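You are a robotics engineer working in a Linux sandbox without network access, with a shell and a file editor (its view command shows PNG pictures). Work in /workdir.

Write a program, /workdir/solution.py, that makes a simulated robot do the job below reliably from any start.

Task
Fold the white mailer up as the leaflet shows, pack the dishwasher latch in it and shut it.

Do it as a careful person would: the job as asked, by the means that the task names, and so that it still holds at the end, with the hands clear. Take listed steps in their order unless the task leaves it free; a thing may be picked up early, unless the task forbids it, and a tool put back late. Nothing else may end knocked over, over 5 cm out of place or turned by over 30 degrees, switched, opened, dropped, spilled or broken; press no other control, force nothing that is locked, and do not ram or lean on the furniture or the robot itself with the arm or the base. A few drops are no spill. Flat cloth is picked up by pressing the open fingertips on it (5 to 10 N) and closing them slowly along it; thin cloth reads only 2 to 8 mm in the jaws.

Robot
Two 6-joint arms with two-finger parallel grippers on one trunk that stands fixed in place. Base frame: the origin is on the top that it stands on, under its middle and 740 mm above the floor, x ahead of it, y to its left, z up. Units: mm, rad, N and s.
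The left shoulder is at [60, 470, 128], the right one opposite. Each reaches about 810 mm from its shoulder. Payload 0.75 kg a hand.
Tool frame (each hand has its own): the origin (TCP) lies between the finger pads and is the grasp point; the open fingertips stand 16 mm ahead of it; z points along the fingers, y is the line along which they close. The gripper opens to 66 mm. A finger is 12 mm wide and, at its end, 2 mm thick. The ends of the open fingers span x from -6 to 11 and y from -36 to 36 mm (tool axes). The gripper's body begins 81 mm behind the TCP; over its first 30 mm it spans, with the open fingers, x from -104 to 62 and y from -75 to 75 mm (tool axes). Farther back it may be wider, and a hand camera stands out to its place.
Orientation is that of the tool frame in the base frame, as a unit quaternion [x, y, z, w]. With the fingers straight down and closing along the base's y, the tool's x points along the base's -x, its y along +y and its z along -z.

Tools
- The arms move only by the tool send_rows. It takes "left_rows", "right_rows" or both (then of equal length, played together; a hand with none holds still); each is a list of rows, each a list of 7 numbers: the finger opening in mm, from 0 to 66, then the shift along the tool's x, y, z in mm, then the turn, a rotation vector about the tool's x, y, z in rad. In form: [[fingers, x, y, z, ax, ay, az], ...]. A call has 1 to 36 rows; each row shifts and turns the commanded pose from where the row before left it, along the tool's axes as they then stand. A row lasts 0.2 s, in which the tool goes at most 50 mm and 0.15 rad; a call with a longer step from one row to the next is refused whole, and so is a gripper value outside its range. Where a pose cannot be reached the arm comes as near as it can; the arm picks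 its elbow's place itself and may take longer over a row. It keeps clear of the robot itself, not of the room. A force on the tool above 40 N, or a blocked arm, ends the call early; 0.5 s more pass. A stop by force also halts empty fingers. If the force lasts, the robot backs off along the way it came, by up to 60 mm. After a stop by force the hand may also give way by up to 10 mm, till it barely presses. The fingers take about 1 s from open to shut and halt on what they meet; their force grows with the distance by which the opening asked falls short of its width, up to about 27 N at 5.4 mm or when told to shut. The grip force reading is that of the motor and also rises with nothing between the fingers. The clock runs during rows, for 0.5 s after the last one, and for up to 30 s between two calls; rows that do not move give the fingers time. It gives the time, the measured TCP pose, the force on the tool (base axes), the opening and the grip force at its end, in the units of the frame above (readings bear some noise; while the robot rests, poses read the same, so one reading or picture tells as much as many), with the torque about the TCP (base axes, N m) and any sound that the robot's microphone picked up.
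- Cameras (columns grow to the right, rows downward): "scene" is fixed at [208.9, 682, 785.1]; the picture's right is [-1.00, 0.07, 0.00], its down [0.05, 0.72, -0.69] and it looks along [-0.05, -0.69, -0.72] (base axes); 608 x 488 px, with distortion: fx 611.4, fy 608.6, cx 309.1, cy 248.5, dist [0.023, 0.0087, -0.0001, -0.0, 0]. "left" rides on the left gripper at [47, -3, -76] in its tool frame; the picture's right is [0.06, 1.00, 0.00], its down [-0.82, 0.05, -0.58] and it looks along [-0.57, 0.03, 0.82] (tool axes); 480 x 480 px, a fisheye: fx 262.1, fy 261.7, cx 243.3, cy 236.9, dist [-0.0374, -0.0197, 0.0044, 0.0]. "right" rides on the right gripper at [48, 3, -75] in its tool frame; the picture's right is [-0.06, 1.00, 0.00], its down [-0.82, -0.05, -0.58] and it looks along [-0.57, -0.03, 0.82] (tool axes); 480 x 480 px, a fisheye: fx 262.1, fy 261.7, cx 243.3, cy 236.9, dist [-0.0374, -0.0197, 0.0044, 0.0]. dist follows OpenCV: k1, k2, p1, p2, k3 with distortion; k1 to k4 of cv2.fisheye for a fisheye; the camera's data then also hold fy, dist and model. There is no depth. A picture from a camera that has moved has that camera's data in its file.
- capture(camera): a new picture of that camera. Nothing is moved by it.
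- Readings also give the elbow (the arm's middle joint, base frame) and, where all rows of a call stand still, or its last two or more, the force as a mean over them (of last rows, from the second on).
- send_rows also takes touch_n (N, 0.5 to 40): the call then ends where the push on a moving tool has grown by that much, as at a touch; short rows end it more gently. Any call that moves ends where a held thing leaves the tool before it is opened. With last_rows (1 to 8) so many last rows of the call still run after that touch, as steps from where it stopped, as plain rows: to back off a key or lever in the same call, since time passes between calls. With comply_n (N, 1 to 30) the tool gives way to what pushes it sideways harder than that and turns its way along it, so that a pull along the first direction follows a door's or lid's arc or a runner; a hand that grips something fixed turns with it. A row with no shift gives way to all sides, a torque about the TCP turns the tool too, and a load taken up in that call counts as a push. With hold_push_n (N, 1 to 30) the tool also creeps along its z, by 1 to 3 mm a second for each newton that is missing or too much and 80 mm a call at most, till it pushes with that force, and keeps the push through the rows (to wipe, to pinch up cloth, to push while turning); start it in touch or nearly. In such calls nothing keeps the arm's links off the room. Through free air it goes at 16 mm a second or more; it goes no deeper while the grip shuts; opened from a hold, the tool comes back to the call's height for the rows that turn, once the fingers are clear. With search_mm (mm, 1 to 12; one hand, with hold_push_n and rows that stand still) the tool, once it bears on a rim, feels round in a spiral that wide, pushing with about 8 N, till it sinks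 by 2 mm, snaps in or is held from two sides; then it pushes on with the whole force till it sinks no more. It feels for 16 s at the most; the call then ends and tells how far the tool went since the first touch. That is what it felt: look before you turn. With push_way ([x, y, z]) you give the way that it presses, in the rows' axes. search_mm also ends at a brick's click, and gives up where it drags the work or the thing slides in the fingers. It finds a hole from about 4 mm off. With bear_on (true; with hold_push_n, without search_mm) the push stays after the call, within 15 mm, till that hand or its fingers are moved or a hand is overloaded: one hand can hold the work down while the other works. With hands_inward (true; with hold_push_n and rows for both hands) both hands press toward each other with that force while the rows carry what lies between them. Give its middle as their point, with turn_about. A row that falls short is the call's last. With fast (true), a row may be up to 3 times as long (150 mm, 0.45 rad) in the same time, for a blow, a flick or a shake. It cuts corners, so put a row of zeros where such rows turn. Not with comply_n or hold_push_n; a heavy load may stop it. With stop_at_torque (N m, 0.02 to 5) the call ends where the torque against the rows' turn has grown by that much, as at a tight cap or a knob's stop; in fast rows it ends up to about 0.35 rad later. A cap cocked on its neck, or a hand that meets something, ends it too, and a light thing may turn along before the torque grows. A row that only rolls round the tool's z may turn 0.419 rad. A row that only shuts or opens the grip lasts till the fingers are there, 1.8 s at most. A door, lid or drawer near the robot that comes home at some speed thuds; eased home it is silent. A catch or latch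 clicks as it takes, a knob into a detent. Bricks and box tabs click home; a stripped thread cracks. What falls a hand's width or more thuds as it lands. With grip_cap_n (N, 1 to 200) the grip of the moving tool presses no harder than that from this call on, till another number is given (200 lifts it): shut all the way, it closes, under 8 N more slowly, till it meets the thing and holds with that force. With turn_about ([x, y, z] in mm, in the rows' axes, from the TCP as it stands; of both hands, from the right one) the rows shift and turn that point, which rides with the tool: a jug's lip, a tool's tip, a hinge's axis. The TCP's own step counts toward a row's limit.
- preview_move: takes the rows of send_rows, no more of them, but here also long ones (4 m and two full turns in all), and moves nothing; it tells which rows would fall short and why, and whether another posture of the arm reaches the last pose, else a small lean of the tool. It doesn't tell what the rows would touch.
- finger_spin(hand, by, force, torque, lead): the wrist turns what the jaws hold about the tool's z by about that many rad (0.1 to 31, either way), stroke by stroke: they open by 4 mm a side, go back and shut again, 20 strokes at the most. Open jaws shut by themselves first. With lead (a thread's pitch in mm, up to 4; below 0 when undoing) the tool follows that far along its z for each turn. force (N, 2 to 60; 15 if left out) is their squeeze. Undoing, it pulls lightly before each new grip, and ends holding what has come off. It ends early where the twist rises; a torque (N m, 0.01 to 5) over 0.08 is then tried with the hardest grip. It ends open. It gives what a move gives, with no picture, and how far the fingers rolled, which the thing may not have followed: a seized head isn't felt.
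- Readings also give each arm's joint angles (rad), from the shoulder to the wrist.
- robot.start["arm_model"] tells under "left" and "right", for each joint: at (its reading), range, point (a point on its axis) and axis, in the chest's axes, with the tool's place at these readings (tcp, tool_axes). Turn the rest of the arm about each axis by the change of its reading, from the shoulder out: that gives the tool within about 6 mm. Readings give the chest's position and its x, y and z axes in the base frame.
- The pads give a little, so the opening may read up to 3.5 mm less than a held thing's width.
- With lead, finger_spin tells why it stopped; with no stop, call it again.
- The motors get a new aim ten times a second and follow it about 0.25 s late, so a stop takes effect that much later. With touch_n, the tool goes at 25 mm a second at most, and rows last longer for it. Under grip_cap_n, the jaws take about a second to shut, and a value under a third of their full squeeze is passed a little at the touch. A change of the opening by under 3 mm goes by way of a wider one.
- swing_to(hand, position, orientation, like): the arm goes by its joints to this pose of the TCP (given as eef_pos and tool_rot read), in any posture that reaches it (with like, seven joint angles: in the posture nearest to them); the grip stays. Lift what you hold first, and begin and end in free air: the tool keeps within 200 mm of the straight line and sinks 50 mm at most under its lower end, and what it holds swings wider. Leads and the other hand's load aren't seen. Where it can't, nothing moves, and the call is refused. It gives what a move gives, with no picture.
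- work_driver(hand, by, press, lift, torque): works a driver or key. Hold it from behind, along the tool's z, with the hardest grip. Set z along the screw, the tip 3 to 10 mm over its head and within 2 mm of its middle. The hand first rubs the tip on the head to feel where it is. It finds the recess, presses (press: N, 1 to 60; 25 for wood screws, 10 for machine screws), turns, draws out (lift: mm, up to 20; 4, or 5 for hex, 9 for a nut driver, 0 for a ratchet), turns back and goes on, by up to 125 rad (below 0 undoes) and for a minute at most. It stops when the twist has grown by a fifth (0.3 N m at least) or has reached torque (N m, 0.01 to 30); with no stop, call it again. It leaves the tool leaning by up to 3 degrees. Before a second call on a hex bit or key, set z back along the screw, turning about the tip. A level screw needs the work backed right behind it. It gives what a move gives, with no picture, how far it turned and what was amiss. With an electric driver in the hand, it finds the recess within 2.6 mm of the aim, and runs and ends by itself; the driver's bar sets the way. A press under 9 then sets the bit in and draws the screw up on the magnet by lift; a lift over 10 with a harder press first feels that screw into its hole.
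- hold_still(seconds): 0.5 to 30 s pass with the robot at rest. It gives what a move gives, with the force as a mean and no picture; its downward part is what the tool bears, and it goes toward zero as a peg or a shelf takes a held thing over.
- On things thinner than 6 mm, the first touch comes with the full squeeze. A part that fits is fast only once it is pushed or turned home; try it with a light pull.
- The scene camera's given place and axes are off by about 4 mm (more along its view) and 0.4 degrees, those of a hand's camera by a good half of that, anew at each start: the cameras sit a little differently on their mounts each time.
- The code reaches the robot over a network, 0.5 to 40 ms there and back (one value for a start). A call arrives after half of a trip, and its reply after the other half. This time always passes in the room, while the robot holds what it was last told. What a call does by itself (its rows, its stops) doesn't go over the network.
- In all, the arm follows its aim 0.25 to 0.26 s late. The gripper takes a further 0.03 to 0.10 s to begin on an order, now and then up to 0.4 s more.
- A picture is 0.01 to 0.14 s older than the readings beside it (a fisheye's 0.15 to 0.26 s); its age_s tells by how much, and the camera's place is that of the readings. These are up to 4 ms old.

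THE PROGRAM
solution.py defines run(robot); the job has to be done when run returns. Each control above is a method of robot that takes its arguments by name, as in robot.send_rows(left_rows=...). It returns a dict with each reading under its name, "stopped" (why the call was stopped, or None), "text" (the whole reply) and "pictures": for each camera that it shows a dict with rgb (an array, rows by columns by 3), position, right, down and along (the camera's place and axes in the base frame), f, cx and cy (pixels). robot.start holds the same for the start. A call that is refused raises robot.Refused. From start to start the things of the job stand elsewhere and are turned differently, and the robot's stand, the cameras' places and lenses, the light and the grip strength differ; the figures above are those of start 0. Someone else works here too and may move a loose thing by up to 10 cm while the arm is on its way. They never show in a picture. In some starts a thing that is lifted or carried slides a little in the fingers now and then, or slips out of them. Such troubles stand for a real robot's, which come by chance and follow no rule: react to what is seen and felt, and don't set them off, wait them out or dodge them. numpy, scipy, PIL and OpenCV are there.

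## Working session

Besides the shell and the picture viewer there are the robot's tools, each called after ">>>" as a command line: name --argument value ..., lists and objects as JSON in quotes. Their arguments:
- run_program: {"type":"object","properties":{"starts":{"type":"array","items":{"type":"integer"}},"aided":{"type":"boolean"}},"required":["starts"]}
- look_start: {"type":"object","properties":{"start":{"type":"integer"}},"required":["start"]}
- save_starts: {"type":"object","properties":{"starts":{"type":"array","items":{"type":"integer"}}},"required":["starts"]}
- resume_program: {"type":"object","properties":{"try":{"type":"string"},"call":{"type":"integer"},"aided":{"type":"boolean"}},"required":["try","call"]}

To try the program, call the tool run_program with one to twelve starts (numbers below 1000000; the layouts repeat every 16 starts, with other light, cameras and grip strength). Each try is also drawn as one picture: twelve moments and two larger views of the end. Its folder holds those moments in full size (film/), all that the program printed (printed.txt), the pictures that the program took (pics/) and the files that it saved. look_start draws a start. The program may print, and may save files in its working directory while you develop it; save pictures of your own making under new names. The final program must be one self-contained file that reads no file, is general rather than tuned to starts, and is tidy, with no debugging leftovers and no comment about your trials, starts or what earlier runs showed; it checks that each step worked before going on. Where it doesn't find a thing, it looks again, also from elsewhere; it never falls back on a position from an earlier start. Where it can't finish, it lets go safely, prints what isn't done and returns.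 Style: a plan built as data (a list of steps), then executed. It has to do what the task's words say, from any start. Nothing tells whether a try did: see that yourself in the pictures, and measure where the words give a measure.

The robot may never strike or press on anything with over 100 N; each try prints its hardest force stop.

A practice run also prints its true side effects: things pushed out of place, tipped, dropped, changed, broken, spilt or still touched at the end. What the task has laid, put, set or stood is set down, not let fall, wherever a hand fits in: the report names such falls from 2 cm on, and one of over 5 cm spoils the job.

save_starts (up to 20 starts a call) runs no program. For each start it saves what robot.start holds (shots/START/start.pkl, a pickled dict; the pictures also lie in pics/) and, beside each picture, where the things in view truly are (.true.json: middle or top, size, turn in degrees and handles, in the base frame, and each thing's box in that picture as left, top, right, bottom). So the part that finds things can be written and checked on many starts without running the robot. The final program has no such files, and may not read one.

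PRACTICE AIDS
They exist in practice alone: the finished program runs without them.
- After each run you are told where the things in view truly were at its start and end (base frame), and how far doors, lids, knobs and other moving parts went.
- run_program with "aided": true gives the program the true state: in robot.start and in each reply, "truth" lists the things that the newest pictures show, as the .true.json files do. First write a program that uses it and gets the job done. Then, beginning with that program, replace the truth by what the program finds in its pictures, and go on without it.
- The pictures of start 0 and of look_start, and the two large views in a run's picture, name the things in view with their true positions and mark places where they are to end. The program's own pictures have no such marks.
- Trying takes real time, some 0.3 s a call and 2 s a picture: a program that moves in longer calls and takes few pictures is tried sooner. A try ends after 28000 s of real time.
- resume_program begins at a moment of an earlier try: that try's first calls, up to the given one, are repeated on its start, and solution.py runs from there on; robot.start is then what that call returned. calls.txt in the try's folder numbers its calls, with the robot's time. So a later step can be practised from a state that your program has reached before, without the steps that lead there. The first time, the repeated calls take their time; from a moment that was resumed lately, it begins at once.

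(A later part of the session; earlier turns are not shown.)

```bash
cd /workdir; cat src/p2.py src/p2b.py
```

```text
# ---------------------------------------------------------------- the mailer
# Its frame has the origin under the middle of the base, x toward the front wall and z up.
# A name's + or - tells the side (y). A shape maps panel names to hinge angles.

CARD = 3
Panel = namedtuple('Panel', 'parent hinge axis outline')
Place = namedtuple('Place', 'x y yaw')


def blank():
    panels = {}

    def add(name, parent, hinge, axis, outline):
        panels[name] = Panel(parent, np.array([*hinge, CARD / 2]), np.array([*axis, 0.]), np.array(outline, float))

    def both(half):
        return half + [(x, -y) for x, y in half[::-1]]

    notch = [tuple([107, 0] + 10.3 * heading(180 - a)) for a in (15, 40, 65, 90)]
    add('base', None, (0, 0), (0, 1), both([(56.5, 90), (56.5, 93.4), (-56.5, 93.4), (-56.5, 90)]))
    add('front', 'base', (56.5, 0), (0, -1), both(notch + [(107, 90), (56.5, 90)]))
    add('back', 'base', (-56.5, 0), (0, 1), both([(-56.5, 90), (-107.7, 90), (-107.7, 82)]))
    add('lid', 'back', (-107.7, 0), (0, 1), both([(-107.7, 82), (-218, 82), (-218, 76.5)]))
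    add('tuck', 'lid', (-218, 0), (0, 1),
        both([(-218, 76.5), (-245, 76.5), (-253.5, 73.5), (-259.5, 67.5), (-262, 59)]))
    ear = [(59.5, 90), (104, 90), (103, 116), (88.5, 141), (62.5, 141), (59.5, 138)]
    tabs = [(53.5, 151.1), (51, 198.5), (40, 198.5), (39, 201.5), (20, 201.5), (19, 198.5)]
    for s, side in ((1, '+'), (-1, '-')):
        for name, parent, hinge, outline in (
                ('front ear', 'front', 90, ear),
                ('back ear', 'back', 90, [(-x, y) for x, y in ear[::-1]]),
                ('outer', 'base', 93.4, [(-57, 93.4), (57, 93.4), (57, 144.4), (-57, 144.4)]),
                ('top', 'outer' + side, 144.4, [(-54, 144.4), (54, 144.4), (54, 151.1), (-54, 151.1)]),
                ('inner', 'top' + side, 151.1, tabs + [(-x, y) for x, y in tabs[::-1]]),
                ('wing', 'lid', 82, [(-209.5, 82), (-109.5, 82), (-112, 90), (-118, 98), (-129, 107.5),
                                     (-156, 123), (-196, 123)])):
            add(name + side, parent, (0, s * hinge), (s, 0), [(x, s * y) for x, y in outline][::s])
    return panels


PANELS = blank()
SLOTS = [np.array([(a * 18, b * 83.5), (a * 41, b * 83.5), (a * 41, b * 87.8), (a * 18, b * 87.8)])[::-a * b]
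         for a in (1, -1) for b in (1, -1)]


def along(outline, step):
    """Points on a closed outline at most `step` apart, and the edge's direction at each."""
    points, directions = [], []
    for a, b in zip(outline, np.roll(outline, -1, 0)):
        length = np.linalg.norm(b - a)
        count = int(np.ceil(length / step))
        points += [a + (b - a) * k / count for k in range(count)]
        directions += [(b - a) / length] * count
    return np.array(points), np.array(directions)


def flat_edges():
    """Points on the free edges of the flat blank's upper face, with their outward normals."""
    points, normals = [], []
    for outline, step in [(panel.outline, 4) for panel in PANELS.values()] + [(slot, 2) for slot in SLOTS]:
        for p, t in zip(*along(outline, step)):
            p, n = p + 0.3 * step * t, np.array([t[1], -t[0]])
            if step == 2 or all(cv2.pointPolygonTest(np.float32(panel.outline), tuple(p + 0.5 * n), False) < 0
                                for panel in PANELS.values()):
                points.append([*p, CARD])
                normals.append([*n, 0])
    return np.array(points), np.array(normals)


EDGE_POINTS, EDGE_NORMALS = flat_edges()
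RIMS = {name: np.pad(along(panel.outline, 25)[0], ((0, 0), (0, 1))) + [0, 0, CARD / 2]
        for name, panel in PANELS.items()}


def frame(place):
    return np.array([place[0], place[1], 0.]), Rz(place[2])


def panel_frames(place, shape):
    frames = {None: frame(place)}
    for name, panel in PANELS.items():
        origin, axes = frames[panel.parent]
        R = rot(panel.axis * np.radians(shape.get(name, 0)))
        frames[name] = origin + axes @ (panel.hinge - R @ panel.hinge), axes @ R
    return frames


def mailer_points(place, shape):
    frames = panel_frames(place, shape)
    return np.vstack([rim @ frames[name][1].T + frames[name][0] for name, rim in RIMS.items()])


def mailer_faces(place, shape, eye):
    """The outline of each panel's face that is turned to the eye."""
    frames = panel_frames(place, shape)
    faces = []
    for name, rim in RIMS.items():
        origin, axes = frames[name]
        points = rim @ axes.T + origin
        faces.append(points + axes[:, 2] * CARD / 2 * np.sign((eye - points[0]) @ axes[:, 2]))
    return faces


# ---------------------------------------------------------------- pictures

WORKTOP = (-60, 480), (-480, 480)
LATCH, LATCH_HEIGHT = np.array([(35, 20), (-35, 20), (-35, -20), (35, -20.)]), 24
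OPEN_FINGERS = [[(0, 205), (130, 175), (178, 168), (178, 225), (118, 400), (100, 415), (240, 440), (240, 480), (0, 480)],
                [(480, 205), (350, 175), (312, 168), (312, 225), (368, 400), (385, 415), (240, 440), (240, 480), (480, 480)]]


def sample(image, pixels):
    pixels = np.float32(pixels)
    return cv2.remap(image, pixels[..., 0], pixels[..., 1], cv2.INTER_LINEAR)


class Shot:
    """A picture from a hand's camera, with its pixels sorted into card, wood and dark."""

    def __init__(self, arm, picture):
        self.arm, self.q, self.lens = arm, arm.q.copy(), picture
        p, R = forward(arm.hand, arm.q)
        axes = np.stack([picture['right'], picture['down'], picture['along']], 1)
        self.given = R.T @ (picture['position'] - p), R.T @ Rotation.from_matrix(axes).as_matrix()
        red, green, self.blue = cv2.split(cv2.GaussianBlur(np.float32(picture['rgb']), (0, 0), 0.7))
        free = np.zeros(red.shape, np.uint8)
        cv2.circle(free, (int(picture['cx']), int(picture['cy'])), 262, 1, -1)
        cv2.fillPoly(free, np.int32(OPEN_FINGERS), 0)
        self.free = np.float32(free)
        warmth = np.log((red + 10) / (self.blue + 10))
        woody = (free > 0) & (warmth > 0.5) & (red > 80) & (green > 0.5 * red)
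        warm = np.median(warmth[woody]) if woody.any() else 0.9
        pale = (free > 0) & (warmth < 0.4 * warm)
        self.light = green / (np.percentile(green[pale], 95) if pale.any() else 255)
        lit = self.free * np.clip((self.light - 0.3) / 0.08, 0, 1)
        self.wood = np.clip((warmth / warm - 0.6) / 0.2 + 0.5, 0, 1) * self.free * (red > 55) * (green > 0.5 * red)
        self.card = lit * (1 - self.wood)
        self.dark = (self.free - lit) * (1 - self.wood)

    def camera(self, offsets=None, mount=None):
        """Place and axes of the camera, by the arm's calibration or a trial one."""
        if offsets is None:
            offsets, mount = self.arm.offsets, self.arm.mount
        p, R = forward(self.arm.hand, self.q + offsets)
        return p + R @ (self.given[0] + mount[:3]), R @ rot(mount[3:]) @ self.given[1]

    def project(self, points, camera):
        x, y, z = np.moveaxis((points - camera[0]) @ camera[1], -1, 0)
        r = np.hypot(x, y) + 1e-9
        angle = np.minimum(np.arctan2(r, z), 1.4)
        k = angle * np.polyval([*self.lens['dist'][3::-1], 1], angle ** 2) / r
        return np.stack([self.lens['f'] * x * k + self.lens['cx'], self.lens['fy'] * y * k + self.lens['cy']], -1)

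    def from_above(self, image, xs, ys, z=0):
        """The image laid on a level grid; rows run along x."""
        x, y = np.meshgrid(xs, ys, indexing='ij')
        return sample(image, self.project(np.stack([x, y, np.full(x.shape, z)], -1), self.camera()))

    def ground(self):
        """x and y of the point at table height that each pixel looks at."""
        v, u = np.indices(self.free.shape)
        a, b = (u - self.lens['cx']) / self.lens['f'], (v - self.lens['cy']) / self.lens['fy']
        r = np.hypot(a, b) + 1e-9
        angles = np.linspace(0, 1.4, 100)
        angle = np.interp(r, angles * np.polyval([*self.lens['dist'][3::-1], 1], angles ** 2), angles)
        p, R = self.camera()
        rays = np.stack([a / r * np.sin(angle), b / r * np.sin(angle), np.cos(angle)], -1) @ R.T
        reach = p[2] / np.maximum(-rays[..., 2], 1e-3)
        return p[0] + rays[..., 0] * reach, p[1] + rays[..., 1] * reach


def search(shot, evidence, outlines, cell, z, yaws, zone=WORKTOP):
    """Where in the zone the outlines best have evidence inside and none round them: (share, place)."""
    xs, ys = (np.arange(low, high, cell) for low, high in zone)
    half = int(max(np.linalg.norm(outline, axis=1).max() for outline in outlines) / cell) + 5
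    grid = shot.from_above(evidence, *(np.pad(v, half, 'reflect', reflect_type='odd') for v in (xs, ys)), z)
    best = (-1, None)
    for yaw in yaws:
        inside = np.zeros((2 * half + 1,) * 2, np.uint8)
        for outline in outlines:
            cv2.fillPoly(inside, [np.int32(((outline @ Rz(yaw)[:2, :2].T)[:, ::-1] / cell + half) * 16)], 1, shift=4)
        kernel = np.ones((7, 7), np.uint8)
        band, ring = inside - 0.8 * cv2.erode(inside, kernel), cv2.dilate(inside, kernel) - inside
        template = np.float32(band / band.sum() - ring / ring.sum()) / 2
        _, share, _, (j, i) = cv2.minMaxLoc(cv2.matchTemplate(grid, template, cv2.TM_CCORR))
        if share > best[0]:
            best = share, Place(xs[i], ys[j], yaw)
    return best


def search_blank(shot):
    return search(shot, shot.card - shot.wood, [panel.outline for panel in PANELS.values()], 6., CARD,
                  range(-180, 180, 5))


def search_latch(shot, near=None):
    """The latch's dark body, anywhere on the table or, more finely, near a place."""
    evidence = shot.free * (2 * (1 - shot.wood) * np.clip((0.7 - shot.light) / 0.1, 0, 1) - 1)
    if near is None:
        return search(shot, evidence, [LATCH], 3., LATCH_HEIGHT / 2, range(-135, 45, 10))
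    return search(shot, evidence, [LATCH], 1.5, LATCH_HEIGHT, range(-135, 45, 3),
                  [(v - 110, v + 110) for v in near[:2]])


def table_edge(shots):
    """x of the table's edge ahead of the robot, or None."""
    xs, ys = np.arange(180., 520), np.arange(-400., 300, 10)
    ends = []
    for shot in shots:
        wood, free = (shot.from_above(image, xs, ys) for image in (shot.wood, shot.free))
        wood = cv2.blur(wood, (1, 15))
        fall = (wood[:-16] - wood[16:]) * (cv2.erode(free, np.ones((31, 1)))[8:-8] > 0.9)
        beyond = np.cumsum(wood[::-1], 0)[::-1][16:]
        ends += [xs[8 + i] for j, i in enumerate(fall.argmax(0)) if fall[i, j] > 0.7 and beyond[i, j] < 20]
    ends = np.array(ends)
    agreeing = max((ends[abs(ends - end) < 5] for end in ends), key=len, default=[])
    return np.median(agreeing) if len(agreeing) >= 20 else None


Sighting = namedtuple('Sighting', 'shot camera weight')


def sight_blank(shot, guesses):
    """The camera's pose in the flat blank's frame, fitted to the blank's edges; None if they are not seen."""
    brightness = np.log(shot.blue + 25)
    clear = shot.free - cv2.dilate(cv2.morphologyEx(shot.dark, cv2.MORPH_OPEN, np.ones((13, 13))), np.ones((5, 5)))
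    nudges = np.diag([0.1] * 3 + [0.001] * 3)
    damping = np.diag([1 / 6] * 3 + [25] * 3) ** 2

    def moved(camera, step):
        return rot(step[3:]) @ camera[0] + step[:3], rot(step[3:]) @ camera[1]

    def refine(camera, reaches):
        for reach in reaches:
            pixels = shot.project(EDGE_POINTS, camera)
            t = shot.project(EDGE_POINTS + np.cross(EDGE_NORMALS, [0, 0, 0.5]), camera) - pixels
            normal = np.stack([-t[:, 1], t[:, 0]], 1) / (np.linalg.norm(t, axis=1)[:, None] + 1e-9)
            normal *= np.sign((normal * (shot.project(EDGE_POINTS + EDGE_NORMALS / 2, camera) - pixels)).sum(1))[:, None]
            spacing = 0.5 if reach < 6 else 1
            offsets = np.arange(-reach - 1, reach + 1.01, spacing)
            line = pixels[:, None] + normal[:, None] * offsets[:, None]
            profile = sample(brightness if reach > 3 else shot.blue, line)
            fall = (profile[:, :-2] - profile[:, 2:]) / (2 * spacing) * (sample(clear, line[:, 1:-1]) > 0.9)
            if reach <= 3:
                fall /= profile.mean(1)[:, None] + 25
            liking = np.minimum(fall, 0.25) * np.exp(-0.5 * (offsets[1:-1] / reach) ** 2) + 0.05 * fall
            k = np.clip(liking.argmax(1), 1, fall.shape[1] - 2)
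            before, peak, after = (fall[np.arange(len(k)), k + d] for d in (-1, 0, 1))
            edge = offsets[k + 1] + spacing * np.clip((before - after) / 2 / np.minimum(before - 2 * peak + after, -1e-6), -1, 1)
            visible = sample(clear, pixels[None])[0] > 0.9
            found = visible & (peak > 0.06)
            J = np.stack([((shot.project(EDGE_POINTS, moved(camera, d)) - pixels) * normal).sum(1) / d.sum()
                          for d in nudges], 1)
            step = np.zeros(6)
            for n in range(6):
                weight = found / (1 + ((edge - J @ step) / (0.3 * reach * 0.8 ** n + 0.2)) ** 2) ** 1.5
                information = J.T @ (J * weight[:, None]) + damping
                step = np.linalg.solve(information, J.T @ (weight * edge))
            camera = moved(camera, step)
        return (found & (abs(edge - J @ step) < 1)).sum(), visible.sum(), camera, information

    p, R = shot.camera()
    starts = []
    for origin, axes in map(frame, guesses):
        camera = axes.T @ (p - origin), axes.T @ R
        starts += [moved(camera, np.array([0, 0, z, a, b, 0])) for z, a, b in
                   ((0, 0, 0), (0, 0.05, 0), (0, -0.05, 0), (0, 0, 0.05), (0, 0, -0.05), (12, 0, 0), (-12, 0, 0))]
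    rough = max((refine(camera, (24, 16, 10, 6, 4, 4)) for camera in starts), key=lambda fit: fit[0])
    hits, visible, camera, information = refine(rough[2], (4, 3, 2, 2))
    if hits < max(100, 0.55 * visible):
        return None
    spread = 16 * np.linalg.inv(information) + np.diag([0.5] * 3 + [0.002] * 3) ** 2
    return Sighting(shot, camera, np.linalg.cholesky(np.linalg.inv(spread)).T)


def calibrate(arms, series, places):
    """Set the arms' offsets so that each series of sightings agrees on where the blank lay.

    Gives those places and the misfit of each sighting.
    """
    prior = np.tile([0.025] * 6 + [2.5] * 3 + [0.004] * 3, 2)

    def misfits(x):
        rows = []
        for sightings, (origin, axes) in zip(series, map(frame, x[24:].reshape(-1, 3))):
            for shot, (p, R), weight in sightings:
                own = x[:12] if shot.arm.hand == 'left' else x[12:24]
                eye, eye_axes = shot.camera(own[:6], own[6:])
                turn = axes.T @ eye_axes @ R.T
                rows.append(weight @ np.r_[axes.T @ (eye - origin) - turn @ p, cv2.Rodrigues(turn)[0].ravel()])
        return np.array(rows)

    start = np.concatenate([np.r_[arms[hand].offsets, arms[hand].mount] for hand in SIDE] + places)
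    x = least_squares(lambda x: np.r_[misfits(x).ravel(), x[:24] / prior], start, loss='soft_l1', f_scale=2,
                      x_scale=np.r_[prior, [5, 5, 1] * len(places)], max_nfev=12).x
    for hand, own in zip(SIDE, (x[:12], x[12:24])):
        arms[hand].offsets, arms[hand].mount = own[:6], own[6:]
    return [Place(*place) for place in x[24:].reshape(-1, 3)], np.linalg.norm(misfits(x), axis=1)


# ---------------------------------------------------------------- following the folded mailer
# A state is the mailer's place followed by the angles of HINGES.

HINGES = list(PANELS)[1:]


def panel_map():
    """The number of the panel at each square millimetre of the flat blank, whose middle is at (300, 300)."""
    numbers = np.full((600, 600), 255, np.uint8)
    for number, panel in enumerate(PANELS.values()):
        cv2.fillPoly(numbers, [np.int32((panel.outline[:, ::-1] + 300) * 16)], number, shift=4)
    return numbers


def panel_edges():
    """Points on the panels' outlines, their outward normals, their panels, and the panels joined there."""
    rows = []
    for number, panel in enumerate(PANELS.values()):
        for p, t in zip(*along(panel.outline, 6)):
            p, n = p + t, np.array([t[1], -t[0]])
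            rows.append([*p, CARD / 2, *n, 0, number, PANEL_MAP[tuple(np.int32(p + 1.5 * n + 300.5))]])
    rows = np.array(rows)
    return rows[:, :3], rows[:, 3:6], np.int32(rows[:, 6]), np.int32(rows[:, 7])


def lineage(name):
    return [] if name is None else [name] + lineage(PANELS[name].parent)


PANEL_MAP = panel_map()
OUTLINE, OUTWARD, OWNER, NEIGHBOUR = panel_edges()
TURNS_WITH = np.array([[hinge in lineage(name) for hinge in HINGES] for name in PANELS])


def split(state):
    return Place(*state[:3]), dict(zip(HINGES, state[3:]))


class Silhouette:
    """A picture prepared for comparing with states of the mailer."""

    def __init__(self, shot, edge):
        self.shot, self.camera = shot, shot.camera()
        x, y = shot.ground()
        self.grey = (1 - shot.wood) * np.clip((shot.light - 0.17) / 0.08, 0, 1)
        bright = np.clip((shot.light - 0.65) / 0.1, 0, 1)
        # Only against the bare table is everything pale surely the mailer.
        table = (x > -50) & (x < edge - 4) & (abs(y) < 560) & (np.hypot(x + 30, y) > 90)
        self.evidence = np.float32(shot.free * np.where(table, 2 * self.grey - 1, np.where(
            x > 100, 0.6 * bright * self.grey - shot.wood - 0.1, self.grey - 1)))
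        self.brightness = np.log(shot.blue + 25)

    def mask(self, state):
        mask = np.zeros(self.evidence.shape, np.uint8)
        for face in mailer_faces(*split(state), self.camera[0]):
            cv2.fillPoly(mask, [np.int32(self.shot.project(face, self.camera) * 16)], 1, shift=4)
        return mask

    def overlap(self, state):
        return self.evidence[self.mask(state) > 0].sum()

    def agreement(self, state):
        """The pixels in and round the mailer's outline that bear the state out, and those that speak against it."""
        mask = self.mask(state)
        inside, around = self.evidence[mask > 0], self.evidence[cv2.dilate(mask, np.ones((31, 31))) > mask]
        return inside.clip(0).sum(), around.clip(0).sum() - inside.clip(None, 0).sum()

    def edges(self, state, reach):
        """For each edge point in sight: how strong the best edge near it is, how many pixels off it lies,
        and how the point moves toward it with the state."""
        frames = list(panel_frames(*split(state)).values())[1:]
        origins, axes = (np.array(part) for part in zip(*frames))
        eye = np.einsum('kji,kj->ki', axes, self.camera[0] - origins)

        def first_hit(points):
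            """The share of the way from the eye to each point at which each panel is met."""
            rays = np.einsum('kji,nj->kni', axes, points - self.camera[0], optimize=True)
            share = (CARD / 2 - eye[:, 2:]) / (rays[..., 2] + 1e-9)
            cell = np.int32(np.clip(eye[:, None, :2] + share[..., None] * rays[..., :2] + 300.5, 0, 599))
            return np.where(PANEL_MAP[cell[..., 0], cell[..., 1]] == np.arange(len(axes))[:, None], share, np.inf).min(0)

        facing = axes[:, :, 2] * np.sign(eye[:, 2:] - CARD / 2)
        points = origins[OWNER] + np.einsum('nij,nj->ni', axes[OWNER], OUTLINE) + facing[OWNER] * CARD / 2
        outward = np.einsum('nij,nj->ni', axes[OWNER], OUTWARD)
        pixels = self.shot.project(points, self.camera)
        slopes = np.stack([self.shot.project(points + d, self.camera) - pixels for d in np.eye(3)], -1)
        t = np.einsum('nij,nj->ni', slopes, np.cross(outward, axes[OWNER, :, 2]))
        normal = np.stack([-t[:, 1], t[:, 0]], 1) / (np.linalg.norm(t, axis=1)[:, None] + 1e-9)
        across = np.einsum('ni,nij->nj', normal, slopes)
        sign = np.sign((across * outward).sum(1))[:, None]
        normal, across = normal * sign, across * sign
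        bent = (NEIGHBOUR == 255) | (abs((facing[OWNER] * facing[NEIGHBOUR % 255]).sum(1)) < 0.87)
        seen = bent & (first_hit(points) > 0.99) & (sample(self.shot.free, pixels[None])[0] > 0.9)
        beyond = across / (across ** 2).sum(1)[:, None]
        rim = np.isinf(first_hit(points + 3 * beyond))
        thick = np.isfinite(first_hit(points - 3 * beyond))
        keep = seen & (thick | ~rim)
        points, pixels, normal, across, rim, t = (a[keep] for a in (points, pixels, normal, across, rim, t))

        offsets = np.arange(-reach - 2, reach + 2.1, 0.5)
        line = pixels[:, None] + normal[:, None] * offsets[:, None]
        grey, brightness, free = (sample(image, line) for image in (self.grey, self.brightness, self.shot.free))
        step = (brightness[:, :-6] - brightness[:, 6:]) / 0.3
        step = np.where(rim[:, None], 0.6 * (grey[:, :-6] - grey[:, 6:]) + 0.4 * np.tanh(step), 0.6 * np.tanh(abs(step)))
        step = step * (free[:, :-6] * free[:, 6:] > 0.9)
        offsets = offsets[3:-3]
        best = (step * np.exp(-0.5 * (offsets / reach) ** 2)).argmax(1)
        near = np.maximum(step - 0.8 * step[np.arange(len(best)), best][:, None], 0) * (abs(offsets - offsets[best, None]) < 2.1)
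        offset = (near @ offsets) / (near.sum(1) + 1e-9)
        strength = np.maximum(step[np.arange(len(best)), best], 0)

        pivots = origins[1:] + np.einsum('kij,kj->ki', axes[1:], [PANELS[name].hinge for name in HINGES])
        spins = np.einsum('kij,kj->ki', axes[1:], [PANELS[name].axis for name in HINGES])
        moment = np.cross(points, across)
        turning = moment @ spins.T - across @ np.cross(spins, pivots).T
        J = np.c_[across[:, :2], np.radians(np.cross(points - origins[0], across)[:, 2]),
                  np.radians(turning) * TURNS_WITH[OWNER[keep]]]
        return strength, offset, J, np.linalg.norm(t, axis=1), rim


def fit_state(views, guess, spread, reaches):
    state = guess
    for reach in reaches:
        strength, offset, J, length, _ = (np.concatenate(part) for part in zip(*(v.edges(state, reach) for v in views)))
        step = np.zeros(len(state))
        for n in range(5):
            weight = strength ** 2 * length / (1 + ((offset - J @ step) / (0.5 * reach * 0.75 ** n + 0.4)) ** 2) ** 1.5
            stiffness = 4 / spread ** 2
            step = np.linalg.solve(J.T @ (J * weight[:, None]) + np.diag(stiffness),
                                   J.T @ (weight * offset) + stiffness * (guess - state))
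        state = state + step
    return state


def score(views, state):
    strength, offset, _, length, rim = (np.concatenate(part) for part in zip(*(v.edges(state, 1.5) for v in views)))
    support = strength * np.exp(-0.5 * (offset / 1.5) ** 2)
    return sum(view.overlap(state) for view in views) + 40 * (support - np.where(rim, 0.4, 0.2)) @ length


def likeness(views, state):
    pro, contra = np.sum([view.agreement(state) for view in views], 0)
    return pro / (pro + contra + 100)


def track(shots, edge, place, expected, before):
    """The mailer's place and shape, near the one expected or the one before; None if it is not seen."""
    views = [Silhouette(shot, edge) for shot in shots]
    expected, before = (np.array([*place, *(shape.get(name, 0) for name in HINGES)]) for shape in (expected, before))
    folding = abs(expected - before) > 0.01
    spread = np.where(folding, 25, np.where(abs(before) > 15, 6, 2.5))
    spread[:3] = 20, 20, 10

    def best(guesses, reaches):
        return max((fit_state(views, guess, spread, reaches) for guess in guesses), key=lambda s: score(views, s))

    def settle(starts):
        shares = (1, 0.5, 0) if folding.any() else (1,)
        state = best([np.r_[start, (before + (expected - before) * share)[3:]] for start in starts for share in shares],
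                     (12, 8, 5, 3, 2))
        for i in np.flatnonzero(folding):
            trials = [np.r_[state[:i], angle, state[i + 1:]] for angle in (state[i], *range(0, 141, 7))]
            state = max(trials, key=lambda trial: score(views, trial))
        return fit_state(views, np.where(folding, state, np.r_[state[:3], before[3:]]), spread, (4, 3, 2, 2))

    state = settle([place])
    if likeness(views, state) < 0.85:
        shifts = np.mgrid[-150:151:20, -150:151:20, -20:21:20].reshape(3, -1).T
        starts = sorted(place + shifts, key=lambda start: -sum(v.overlap(np.r_[start, expected[3:]]) for v in views))
        state = max(state, settle(starts[:3]), key=lambda s: score(views, s))
    track.quality = likeness(views, state)
    return split(state) if likeness(views, state) > 0.78 else None
```

```bash
cd /workdir; sed -n 1,340p src/p3.py
```

```text
# ---------------------------------------------------------------- looking and handling

EYE = (47, 0, -76)  # the camera, in tool axes
SIGHT = np.array([-0.2, 0, 0.98])  # a line of sight that passes clear of the fingers
# tilt, azimuth from the arm's own heading, roll and distance, for the left hand
CALIBRATION_VIEWS = [(0, 0, 0, 310), (20, 0, 45, 310), (40, -45, 90, 230), (40, -45, 135, 230), (55, -45, 90, 310),
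                     (55, -45, 0, 310), (55, -45, -45, 310), (55, -45, -90, 310), (20, -45, -135, 230),
                     (0, -90, -90, 310)]
SECOND_VIEWS = [(55, 0, 90, 310), (40, -15, 135, 230), (40, -45, 90, 230), (55, -45, 0, 310), (20, -45, -135, 230)]
# tilt, azimuth and distance of the left hand's views between the steps, the best first
LOOKOUTS = [(36, -125, 400), (40, -110, 390), (46, -95, 380), (52, -80, 370), (58, -70, 380)]


def view(target, R, distance):
    return Pose(target - distance * R @ SIGHT, R, OPEN, at=EYE)


def in_reach(hand, pose):
    return any(leeway(q) > 0.1 and q[2] > 0.45 for q in inverse(hand, pose.tcp, pose.R))


class Job:
    """What is known of the scene, and moves in the mailer's frame.

    Steps are written for the + side, whose 'near' hand is the left one; with side -1 they are mirrored.
    """

    def __init__(self, robot):
        self.robot, self.arms = robot, Arms(robot)
        self.place = self.latch = self.edge = None
        self.shape, self.expected, self.side = {}, {}, 1
        self.series, self.places = [], []

    def hand(self, role):
        return 'left' if (role == 'near') == (self.side > 0) else 'right'

    def name(self, panel):
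        """The panel's full name; one that comes in a pair is taken on the near side."""
        return panel if panel in PANELS else panel + ('+' if self.side > 0 else '-')

    def angle(self, panel):
        return self.shape.get(self.name(panel), 0)

    def named(self, angles):
        return {**self.shape, **{self.name(panel): angle for panel, angle in angles.items()}}

    def lies_at(self, place, tolerance):
        return np.all(abs(np.subtract(self.place, place)) < tolerance)

    def world(self, pose, place=None):
        origin, axes = frame(place or self.place)
        return (pose if self.side > 0 else pose.mirrored()).turned(axes).shifted(*origin)

    def go(self, speed=120, **paths):
        self.arms.move(speed, **{self.hand(role): list(map(self.world, path)) for role, path in paths.items()})

    def swing_hand(self, hand, path):
        obstacles = [mailer_points(self.place, shape) for shape in (self.shape, self.expected) if self.place]
        self.arms.swing(hand, path, np.vstack([np.zeros((0, 3)), *obstacles]))

    def stand_aside(self, hand):
        self.swing_hand(hand, [Pose([260, 400 * SIDE[hand], 260], tool(0, 0, 0), OPEN)])

    def swing(self, **paths):
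        for role, path in paths.items():
            self.swing_hand(self.hand(role), list(map(self.world, path)))

    def carry(self, speed, goal, **poses):
        """Take the mailer to the goal with the hands at these poses on it."""
        way = [Place(*np.add(self.place, np.subtract(goal, self.place) * share)) for share in (0.25, 0.5, 0.75, 1)]
        self.arms.move(speed, **{self.hand(role): [self.world(pose, place) for place in way]
                                 for role, pose in poses.items()})
        self.place = goal

    def hold_down(self, role, pose, force=25):
        """From just above, touch the mailer and press on it."""
        self.go(**{role: [pose.shifted(z=12)]})
        self.go(30, **{role: [pose.pressing(2), pose.pressing(force)]})
        require(abs(self.arms.arm[self.hand(role)].miss()[2]) < 9, 'the holding hand missed its spot')

    def gap(self, role):
        return self.arms.arm[self.hand(role)].gap

    def shots(self, *hands):
        self.arms.wait(0.5)
        return [Shot(self.arms.arm[hand], self.robot.capture(camera=hand)['pictures'][hand]) for hand in hands]

    def to_lookouts(self, skip=0):
        for hand in (self.hand('near'), self.hand('far')):
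            target = np.array([self.place.x - 20, self.place.y, 25])
            views = [view(target, tool(tilt, SIDE[hand] * azimuth, SIDE[hand] * -135), distance)
                     for tilt, azimuth, distance in LOOKOUTS]
            views = [pose for pose in views if in_reach(hand, pose)]
            require(views, f'the {hand} hand has no view of the mailer')
            self.swing_hand(hand, [views[skip % len(views)]])

    def look(self):
        """Measure the mailer's place and shape."""
        for attempt in range(3):
            self.to_lookouts(attempt)
            found = track(self.shots(*SIDE), self.edge, self.place, self.expected, self.shape)
            if found:
                self.place, self.shape = found
                self.expected = self.shape
                return
        raise Failed('the mailer is not seen')

    def back_off(self):
        """Let go of whatever is held and draw both hands out along their fingers."""
        self.arms.settle()
        for hand, arm in self.arms.arm.items():
            if arm.pose.p[2] < 170:
                free = arm.pose.but(gap=min(OPEN, arm.gap + 14) if arm.gap > 0.7 else 0)
                out = free.shifted(*(-70 * free.R[:, 2]))
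                self.arms.move(60, **{hand: [free, out, out.shifted(z=max(0, 110 - out.p[2]))]})


# ---------------------------------------------------------------- finding the things

def calibration_series(job, views):
    """Sight the flat blank from many postures of each arm, and calibrate the arms on it."""
    for hand, s in SIDE.items():
        job.stand_aside(OTHER[hand])
        for tilt, azimuth, roll, distance in views:
            origin, axes = frame(job.place)
            target = origin - 20 * axes[:, 0]
            x, y, _ = target - shoulder(hand)
            pose = view(target, tool(tilt, np.degrees(np.arctan2(y, x)) + s * azimuth, s * roll), distance)
            if in_reach(hand, pose):
                try:
                    job.swing_hand(hand, [pose])
                except Failed:
                    job.arms.settle()
                    continue
                add_sightings(job, job.shots(hand))
    job.to_lookouts()
    misfits = add_sightings(job, job.shots(*SIDE))
    require(len(misfits) and (misfits > 7).sum() < 3, 'the pictures of the blank disagree')


def add_sightings(job, shots):
    misfits = np.array([])
    for shot in shots:
        known = sum(sighting.shot.arm is shot.arm for sighting in sum(job.series, []))
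        sighting = sight_blank(shot, [job.place] + [search_blank(shot)[1]] * (known < 3))
        if sighting:
            job.series[-1].append(sighting)
            job.places, misfits = calibrate(job.arms.arm, job.series, job.places)
            job.place = job.places[-1]
    return misfits


def survey(job, attempt):
    """Pictures of the whole table from high up; each attempt looks from elsewhere."""
    x, y, tilt = [(240, 230, -15), (300, 150, -25), (200, 320, -5)][attempt % 3]
    for hand, s in SIDE.items():
        job.swing_hand(hand, [Pose([x, y * s, 310], tool(tilt, 0, 0), OPEN)])
    return job.shots(*SIDE)


def find_mailer(job):
    for attempt in range(3):
        shots = survey(job, attempt)
        share, job.place = max(map(search_blank, shots))
        if share > 0.4:
            break
    require(share > 0.4, 'the blank is not seen')
    job.series, job.places = [[]], [job.place]
    add_sightings(job, shots)
    calibration_series(job, CALIBRATION_VIEWS)
    shots += [sighting.shot for sighting in job.series[0][-2:]]
    for attempt in range(1, 3):
        job.edge = table_edge(shots)
        if job.edge:
            break
        shots += survey(job, attempt)
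    require(job.edge, 'no edge of the table is in reach')
    job.latch = max(map(search_latch, shots))[1]


def over_latch(place, z, gap):
    return Pose([place.x, place.y, z], tool(0, 0, 0), gap).but(R=Rz(place.yaw) @ tool(0, 0, 0))


def latch_in_box(job):
    origin, axes = frame(job.place)
    x, y, _ = axes.T @ ([job.latch.x, job.latch.y, 0] - origin)
    return abs(x) < 45 and abs(y) < 70


def latch_still_there(job):
    """Looks down at the latch and notes where it is now."""
    share, seen = search_latch(job.shots('left')[0], job.latch)
    steady = share > 0.45 and np.hypot(*np.subtract(seen, job.latch)[:2]) < 15
    job.latch = seen if share > 0.45 else None
    return steady


def hover_over_latch(job):
    """Bring the left hand close over the latch, wherever that now lies on the table."""
    for attempt in range(8):
        if not job.latch:
            share, seen = max(map(search_latch, survey(job, attempt)))
            job.latch = seen if share > 0.4 else None
        elif latch_in_box(job):
            return
        else:
            job.swing_hand('left', [over_latch(job.latch, 110, OPEN), over_latch(job.latch, 9, OPEN)])
            if latch_still_there(job):
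                last = job.latch
                job.arms.move(80, left=[over_latch(last, 45, OPEN)])
                if latch_still_there(job):
                    return
                job.arms.move(left=[over_latch(last, 110, OPEN)])
    raise Failed('the latch is not seen')


def grasp_latch(job):
    job.arms.move(60, left=[over_latch(job.latch, z, OPEN) for z in (35, 9)])
    job.arms.move(left=[over_latch(job.latch, 9, 0)])
    job.arms.move(60, left=[over_latch(job.latch, 22, 0)])
    require_latch_held(job)


def require_latch_held(job):
    require(33 < job.arms.arm['left'].gap < 45, 'the latch is not in the fingers')


# ---------------------------------------------------------------- the steps

def put_latch_aside(job):
    """The hands work low over the table in front, so the latch has to lie farther back."""
    if job.latch.x < 110 and job.latch.y > 190:
        return
    hover_over_latch(job)
    grasp_latch(job)
    spot = Place(90, 290, -45)
    job.arms.move(80, left=[over_latch(spot, 22, 0)])
    job.arms.move(30, left=[over_latch(spot, 9, 0)])
    require_latch_held(job)
    job.latch = spot
    job.arms.move(80, left=[over_latch(spot, 9, OPEN), over_latch(spot, 110, OPEN)])


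def slide_to_edge(job):
    """Both hands press on the blank and slide it till the front wall overhangs the table's edge."""
    shift = np.clip(-130 - job.place.y, 0, 55)  # keeps the right hand away from its own shoulder
    tip = Pose([30, 110, 4], tool(15, -90, -90))
    tips = dict(near=tip.shifted(y=shift), far=tip.mirrored().shifted(y=shift))

    def both(z=0, force=0):
        return {role: [pose.shifted(z=z).pressing(force)] for role, pose in tips.items()}

    goal = Place(job.edge - np.interp(job.edge, [260, 410], [58, 88]), -165, 0)
    job.swing(**both(70))
    job.go(80, **both(6))
    job.go(30, **both(force=8))
    beyond = Place(*np.add(goal, 0.1 * np.subtract(goal, job.place)))  # the tips slip a little on the card
    job.carry(40, beyond, **{role: pose.pressing(8) for role, pose in tips.items()})
    job.go(30, **both(4))
    job.go(**both(70))
    job.place = goal
    job.look()
    require(job.lies_at(goal, (10, 30, 7)), 'the blank did not come along')


def refine_calibration(job):
    job.series, job.places = [job.series[0], []], [job.places[0], job.place]
    calibration_series(job, SECOND_VIEWS)


def fold_front(job):
    """One hand holds the base down, a finger of the other goes under the overhang and lifts it."""
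    def under(angle, reach=42, force=0, tilt=35):
        R = tool(tilt, 180, 90)
        x, z = [56.5, 1.5] + reach * heading(angle) - 1.5 * heading(angle + 90)
        fx, fz = force * heading(angle + 90)
        return Pose([x, 25, z], R, 36, [fx, 0, fz], finger(R, [1, 0, 0], 36))

    holder = Pose([-22, -48, 4], tool(25, 42, 180), OPEN)
    job.swing(far=[holder.shifted(z=86), holder], near=[under(50, 95, tilt=25), under(-15, 62, tilt=46), under(90)])
    job.hold_down('far', holder)
    job.go(near=[under(12, 64, tilt=42)])
    job.go(40, near=[under(-12, 62, tilt=46), under(-18, 43, tilt=46)])
    job.go(60, near=[under(0, force=2, tilt=46), under(15, force=5, tilt=46), under(30, force=6, tilt=45),
                     *(under(angle, force=7) for angle in range(50, 146, 15)), under(148, force=10)])
    job.arms.wait(25)
    job.go(60, near=[under(angle) for angle in range(140, 60, -15)])
    job.go(near=[under(55, 70), under(65, 100, tilt=20)],
           far=[holder.shifted(z=6), holder.shifted(z=86), holder.shifted(-38, -152, 116)])


def front_grip(angle, reach=36, gap=0):
    """Astride the front wall, which stands at this angle, with the TCP `reach` up from its hinge."""
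    x, z = [56.5, 1.5] + reach * heading(angle)
    return Pose([x, 22, z], tool(90 - angle, 180, 90), gap, at=(0, 0, 0))


def side_grip(reach=36, gap=0, x=19):
    """Astride the finished side wall."""
    return Pose([x, 90, reach + 4], tool(0, -90, -90), gap, at=(0, 0, 0))


def rolled(pose, angle, y, rise):
    """The pose turned about a line on the table that runs along x."""
    return pose.shifted(y=-y).turned(Rx(angle)).shifted(y=y, z=rise)


def move_mailer(job, goal, by, inset=55):
    """Carry the mailer by a standing wall to where both hands reach what comes next."""
    grip = side_grip if by == 'side' else lambda *a: front_grip(job.angle('front'), *a)
    goal = Place(*goal)._replace(x=min(goal[0], job.edge - inset))
    job.stand_aside(job.hand('far'))
    job.swing_hand(job.hand('near'), [job.world(grip(110, 38)), job.world(grip()), job.world(grip(), goal)])
    job.go(near=[grip(36, 38)])
    job.go(near=[grip()])
    job.go(40, near=[grip().shifted(z=8)])
    job.carry(80, goal, near=grip().shifted(z=8))
    job.go(30, near=[grip()])
    job.go(near=[grip(36, 38), grip(110, 38)])
    job.look()
    require(job.lies_at(goal, (15, 15, 7)), 'the mailer did not come along')


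def fold_back(job):
    """With the blank tilted by its front wall, a finger goes under the lid and folds the back wall up."""
    def under(angle, force=0, y=None):
        gap, y = np.interp(angle, [20, 80], [OPEN, 36]), y or np.interp(angle, [40, 100], [90, 72])
        R = tool(58, -90, -90) @ Rz(-np.clip(angle, 0, 90))
        c, s = heading(angle)
        up = np.array([s, 0, c])
        slope = np.tan(np.arcsin(heading(58)[0] * max(c, 0)))  # of the finger's flank, which meets the wing's edge
        return Pose([-56.5 - 112 * c, y, 1.5 + 112 * s] - up * (1.5 + (123 - y) * slope), R, gap, force * up,
                    finger(R, -up, gap))

    def low(y, z):
        return under(0).but(p=[-168, y, z])
```

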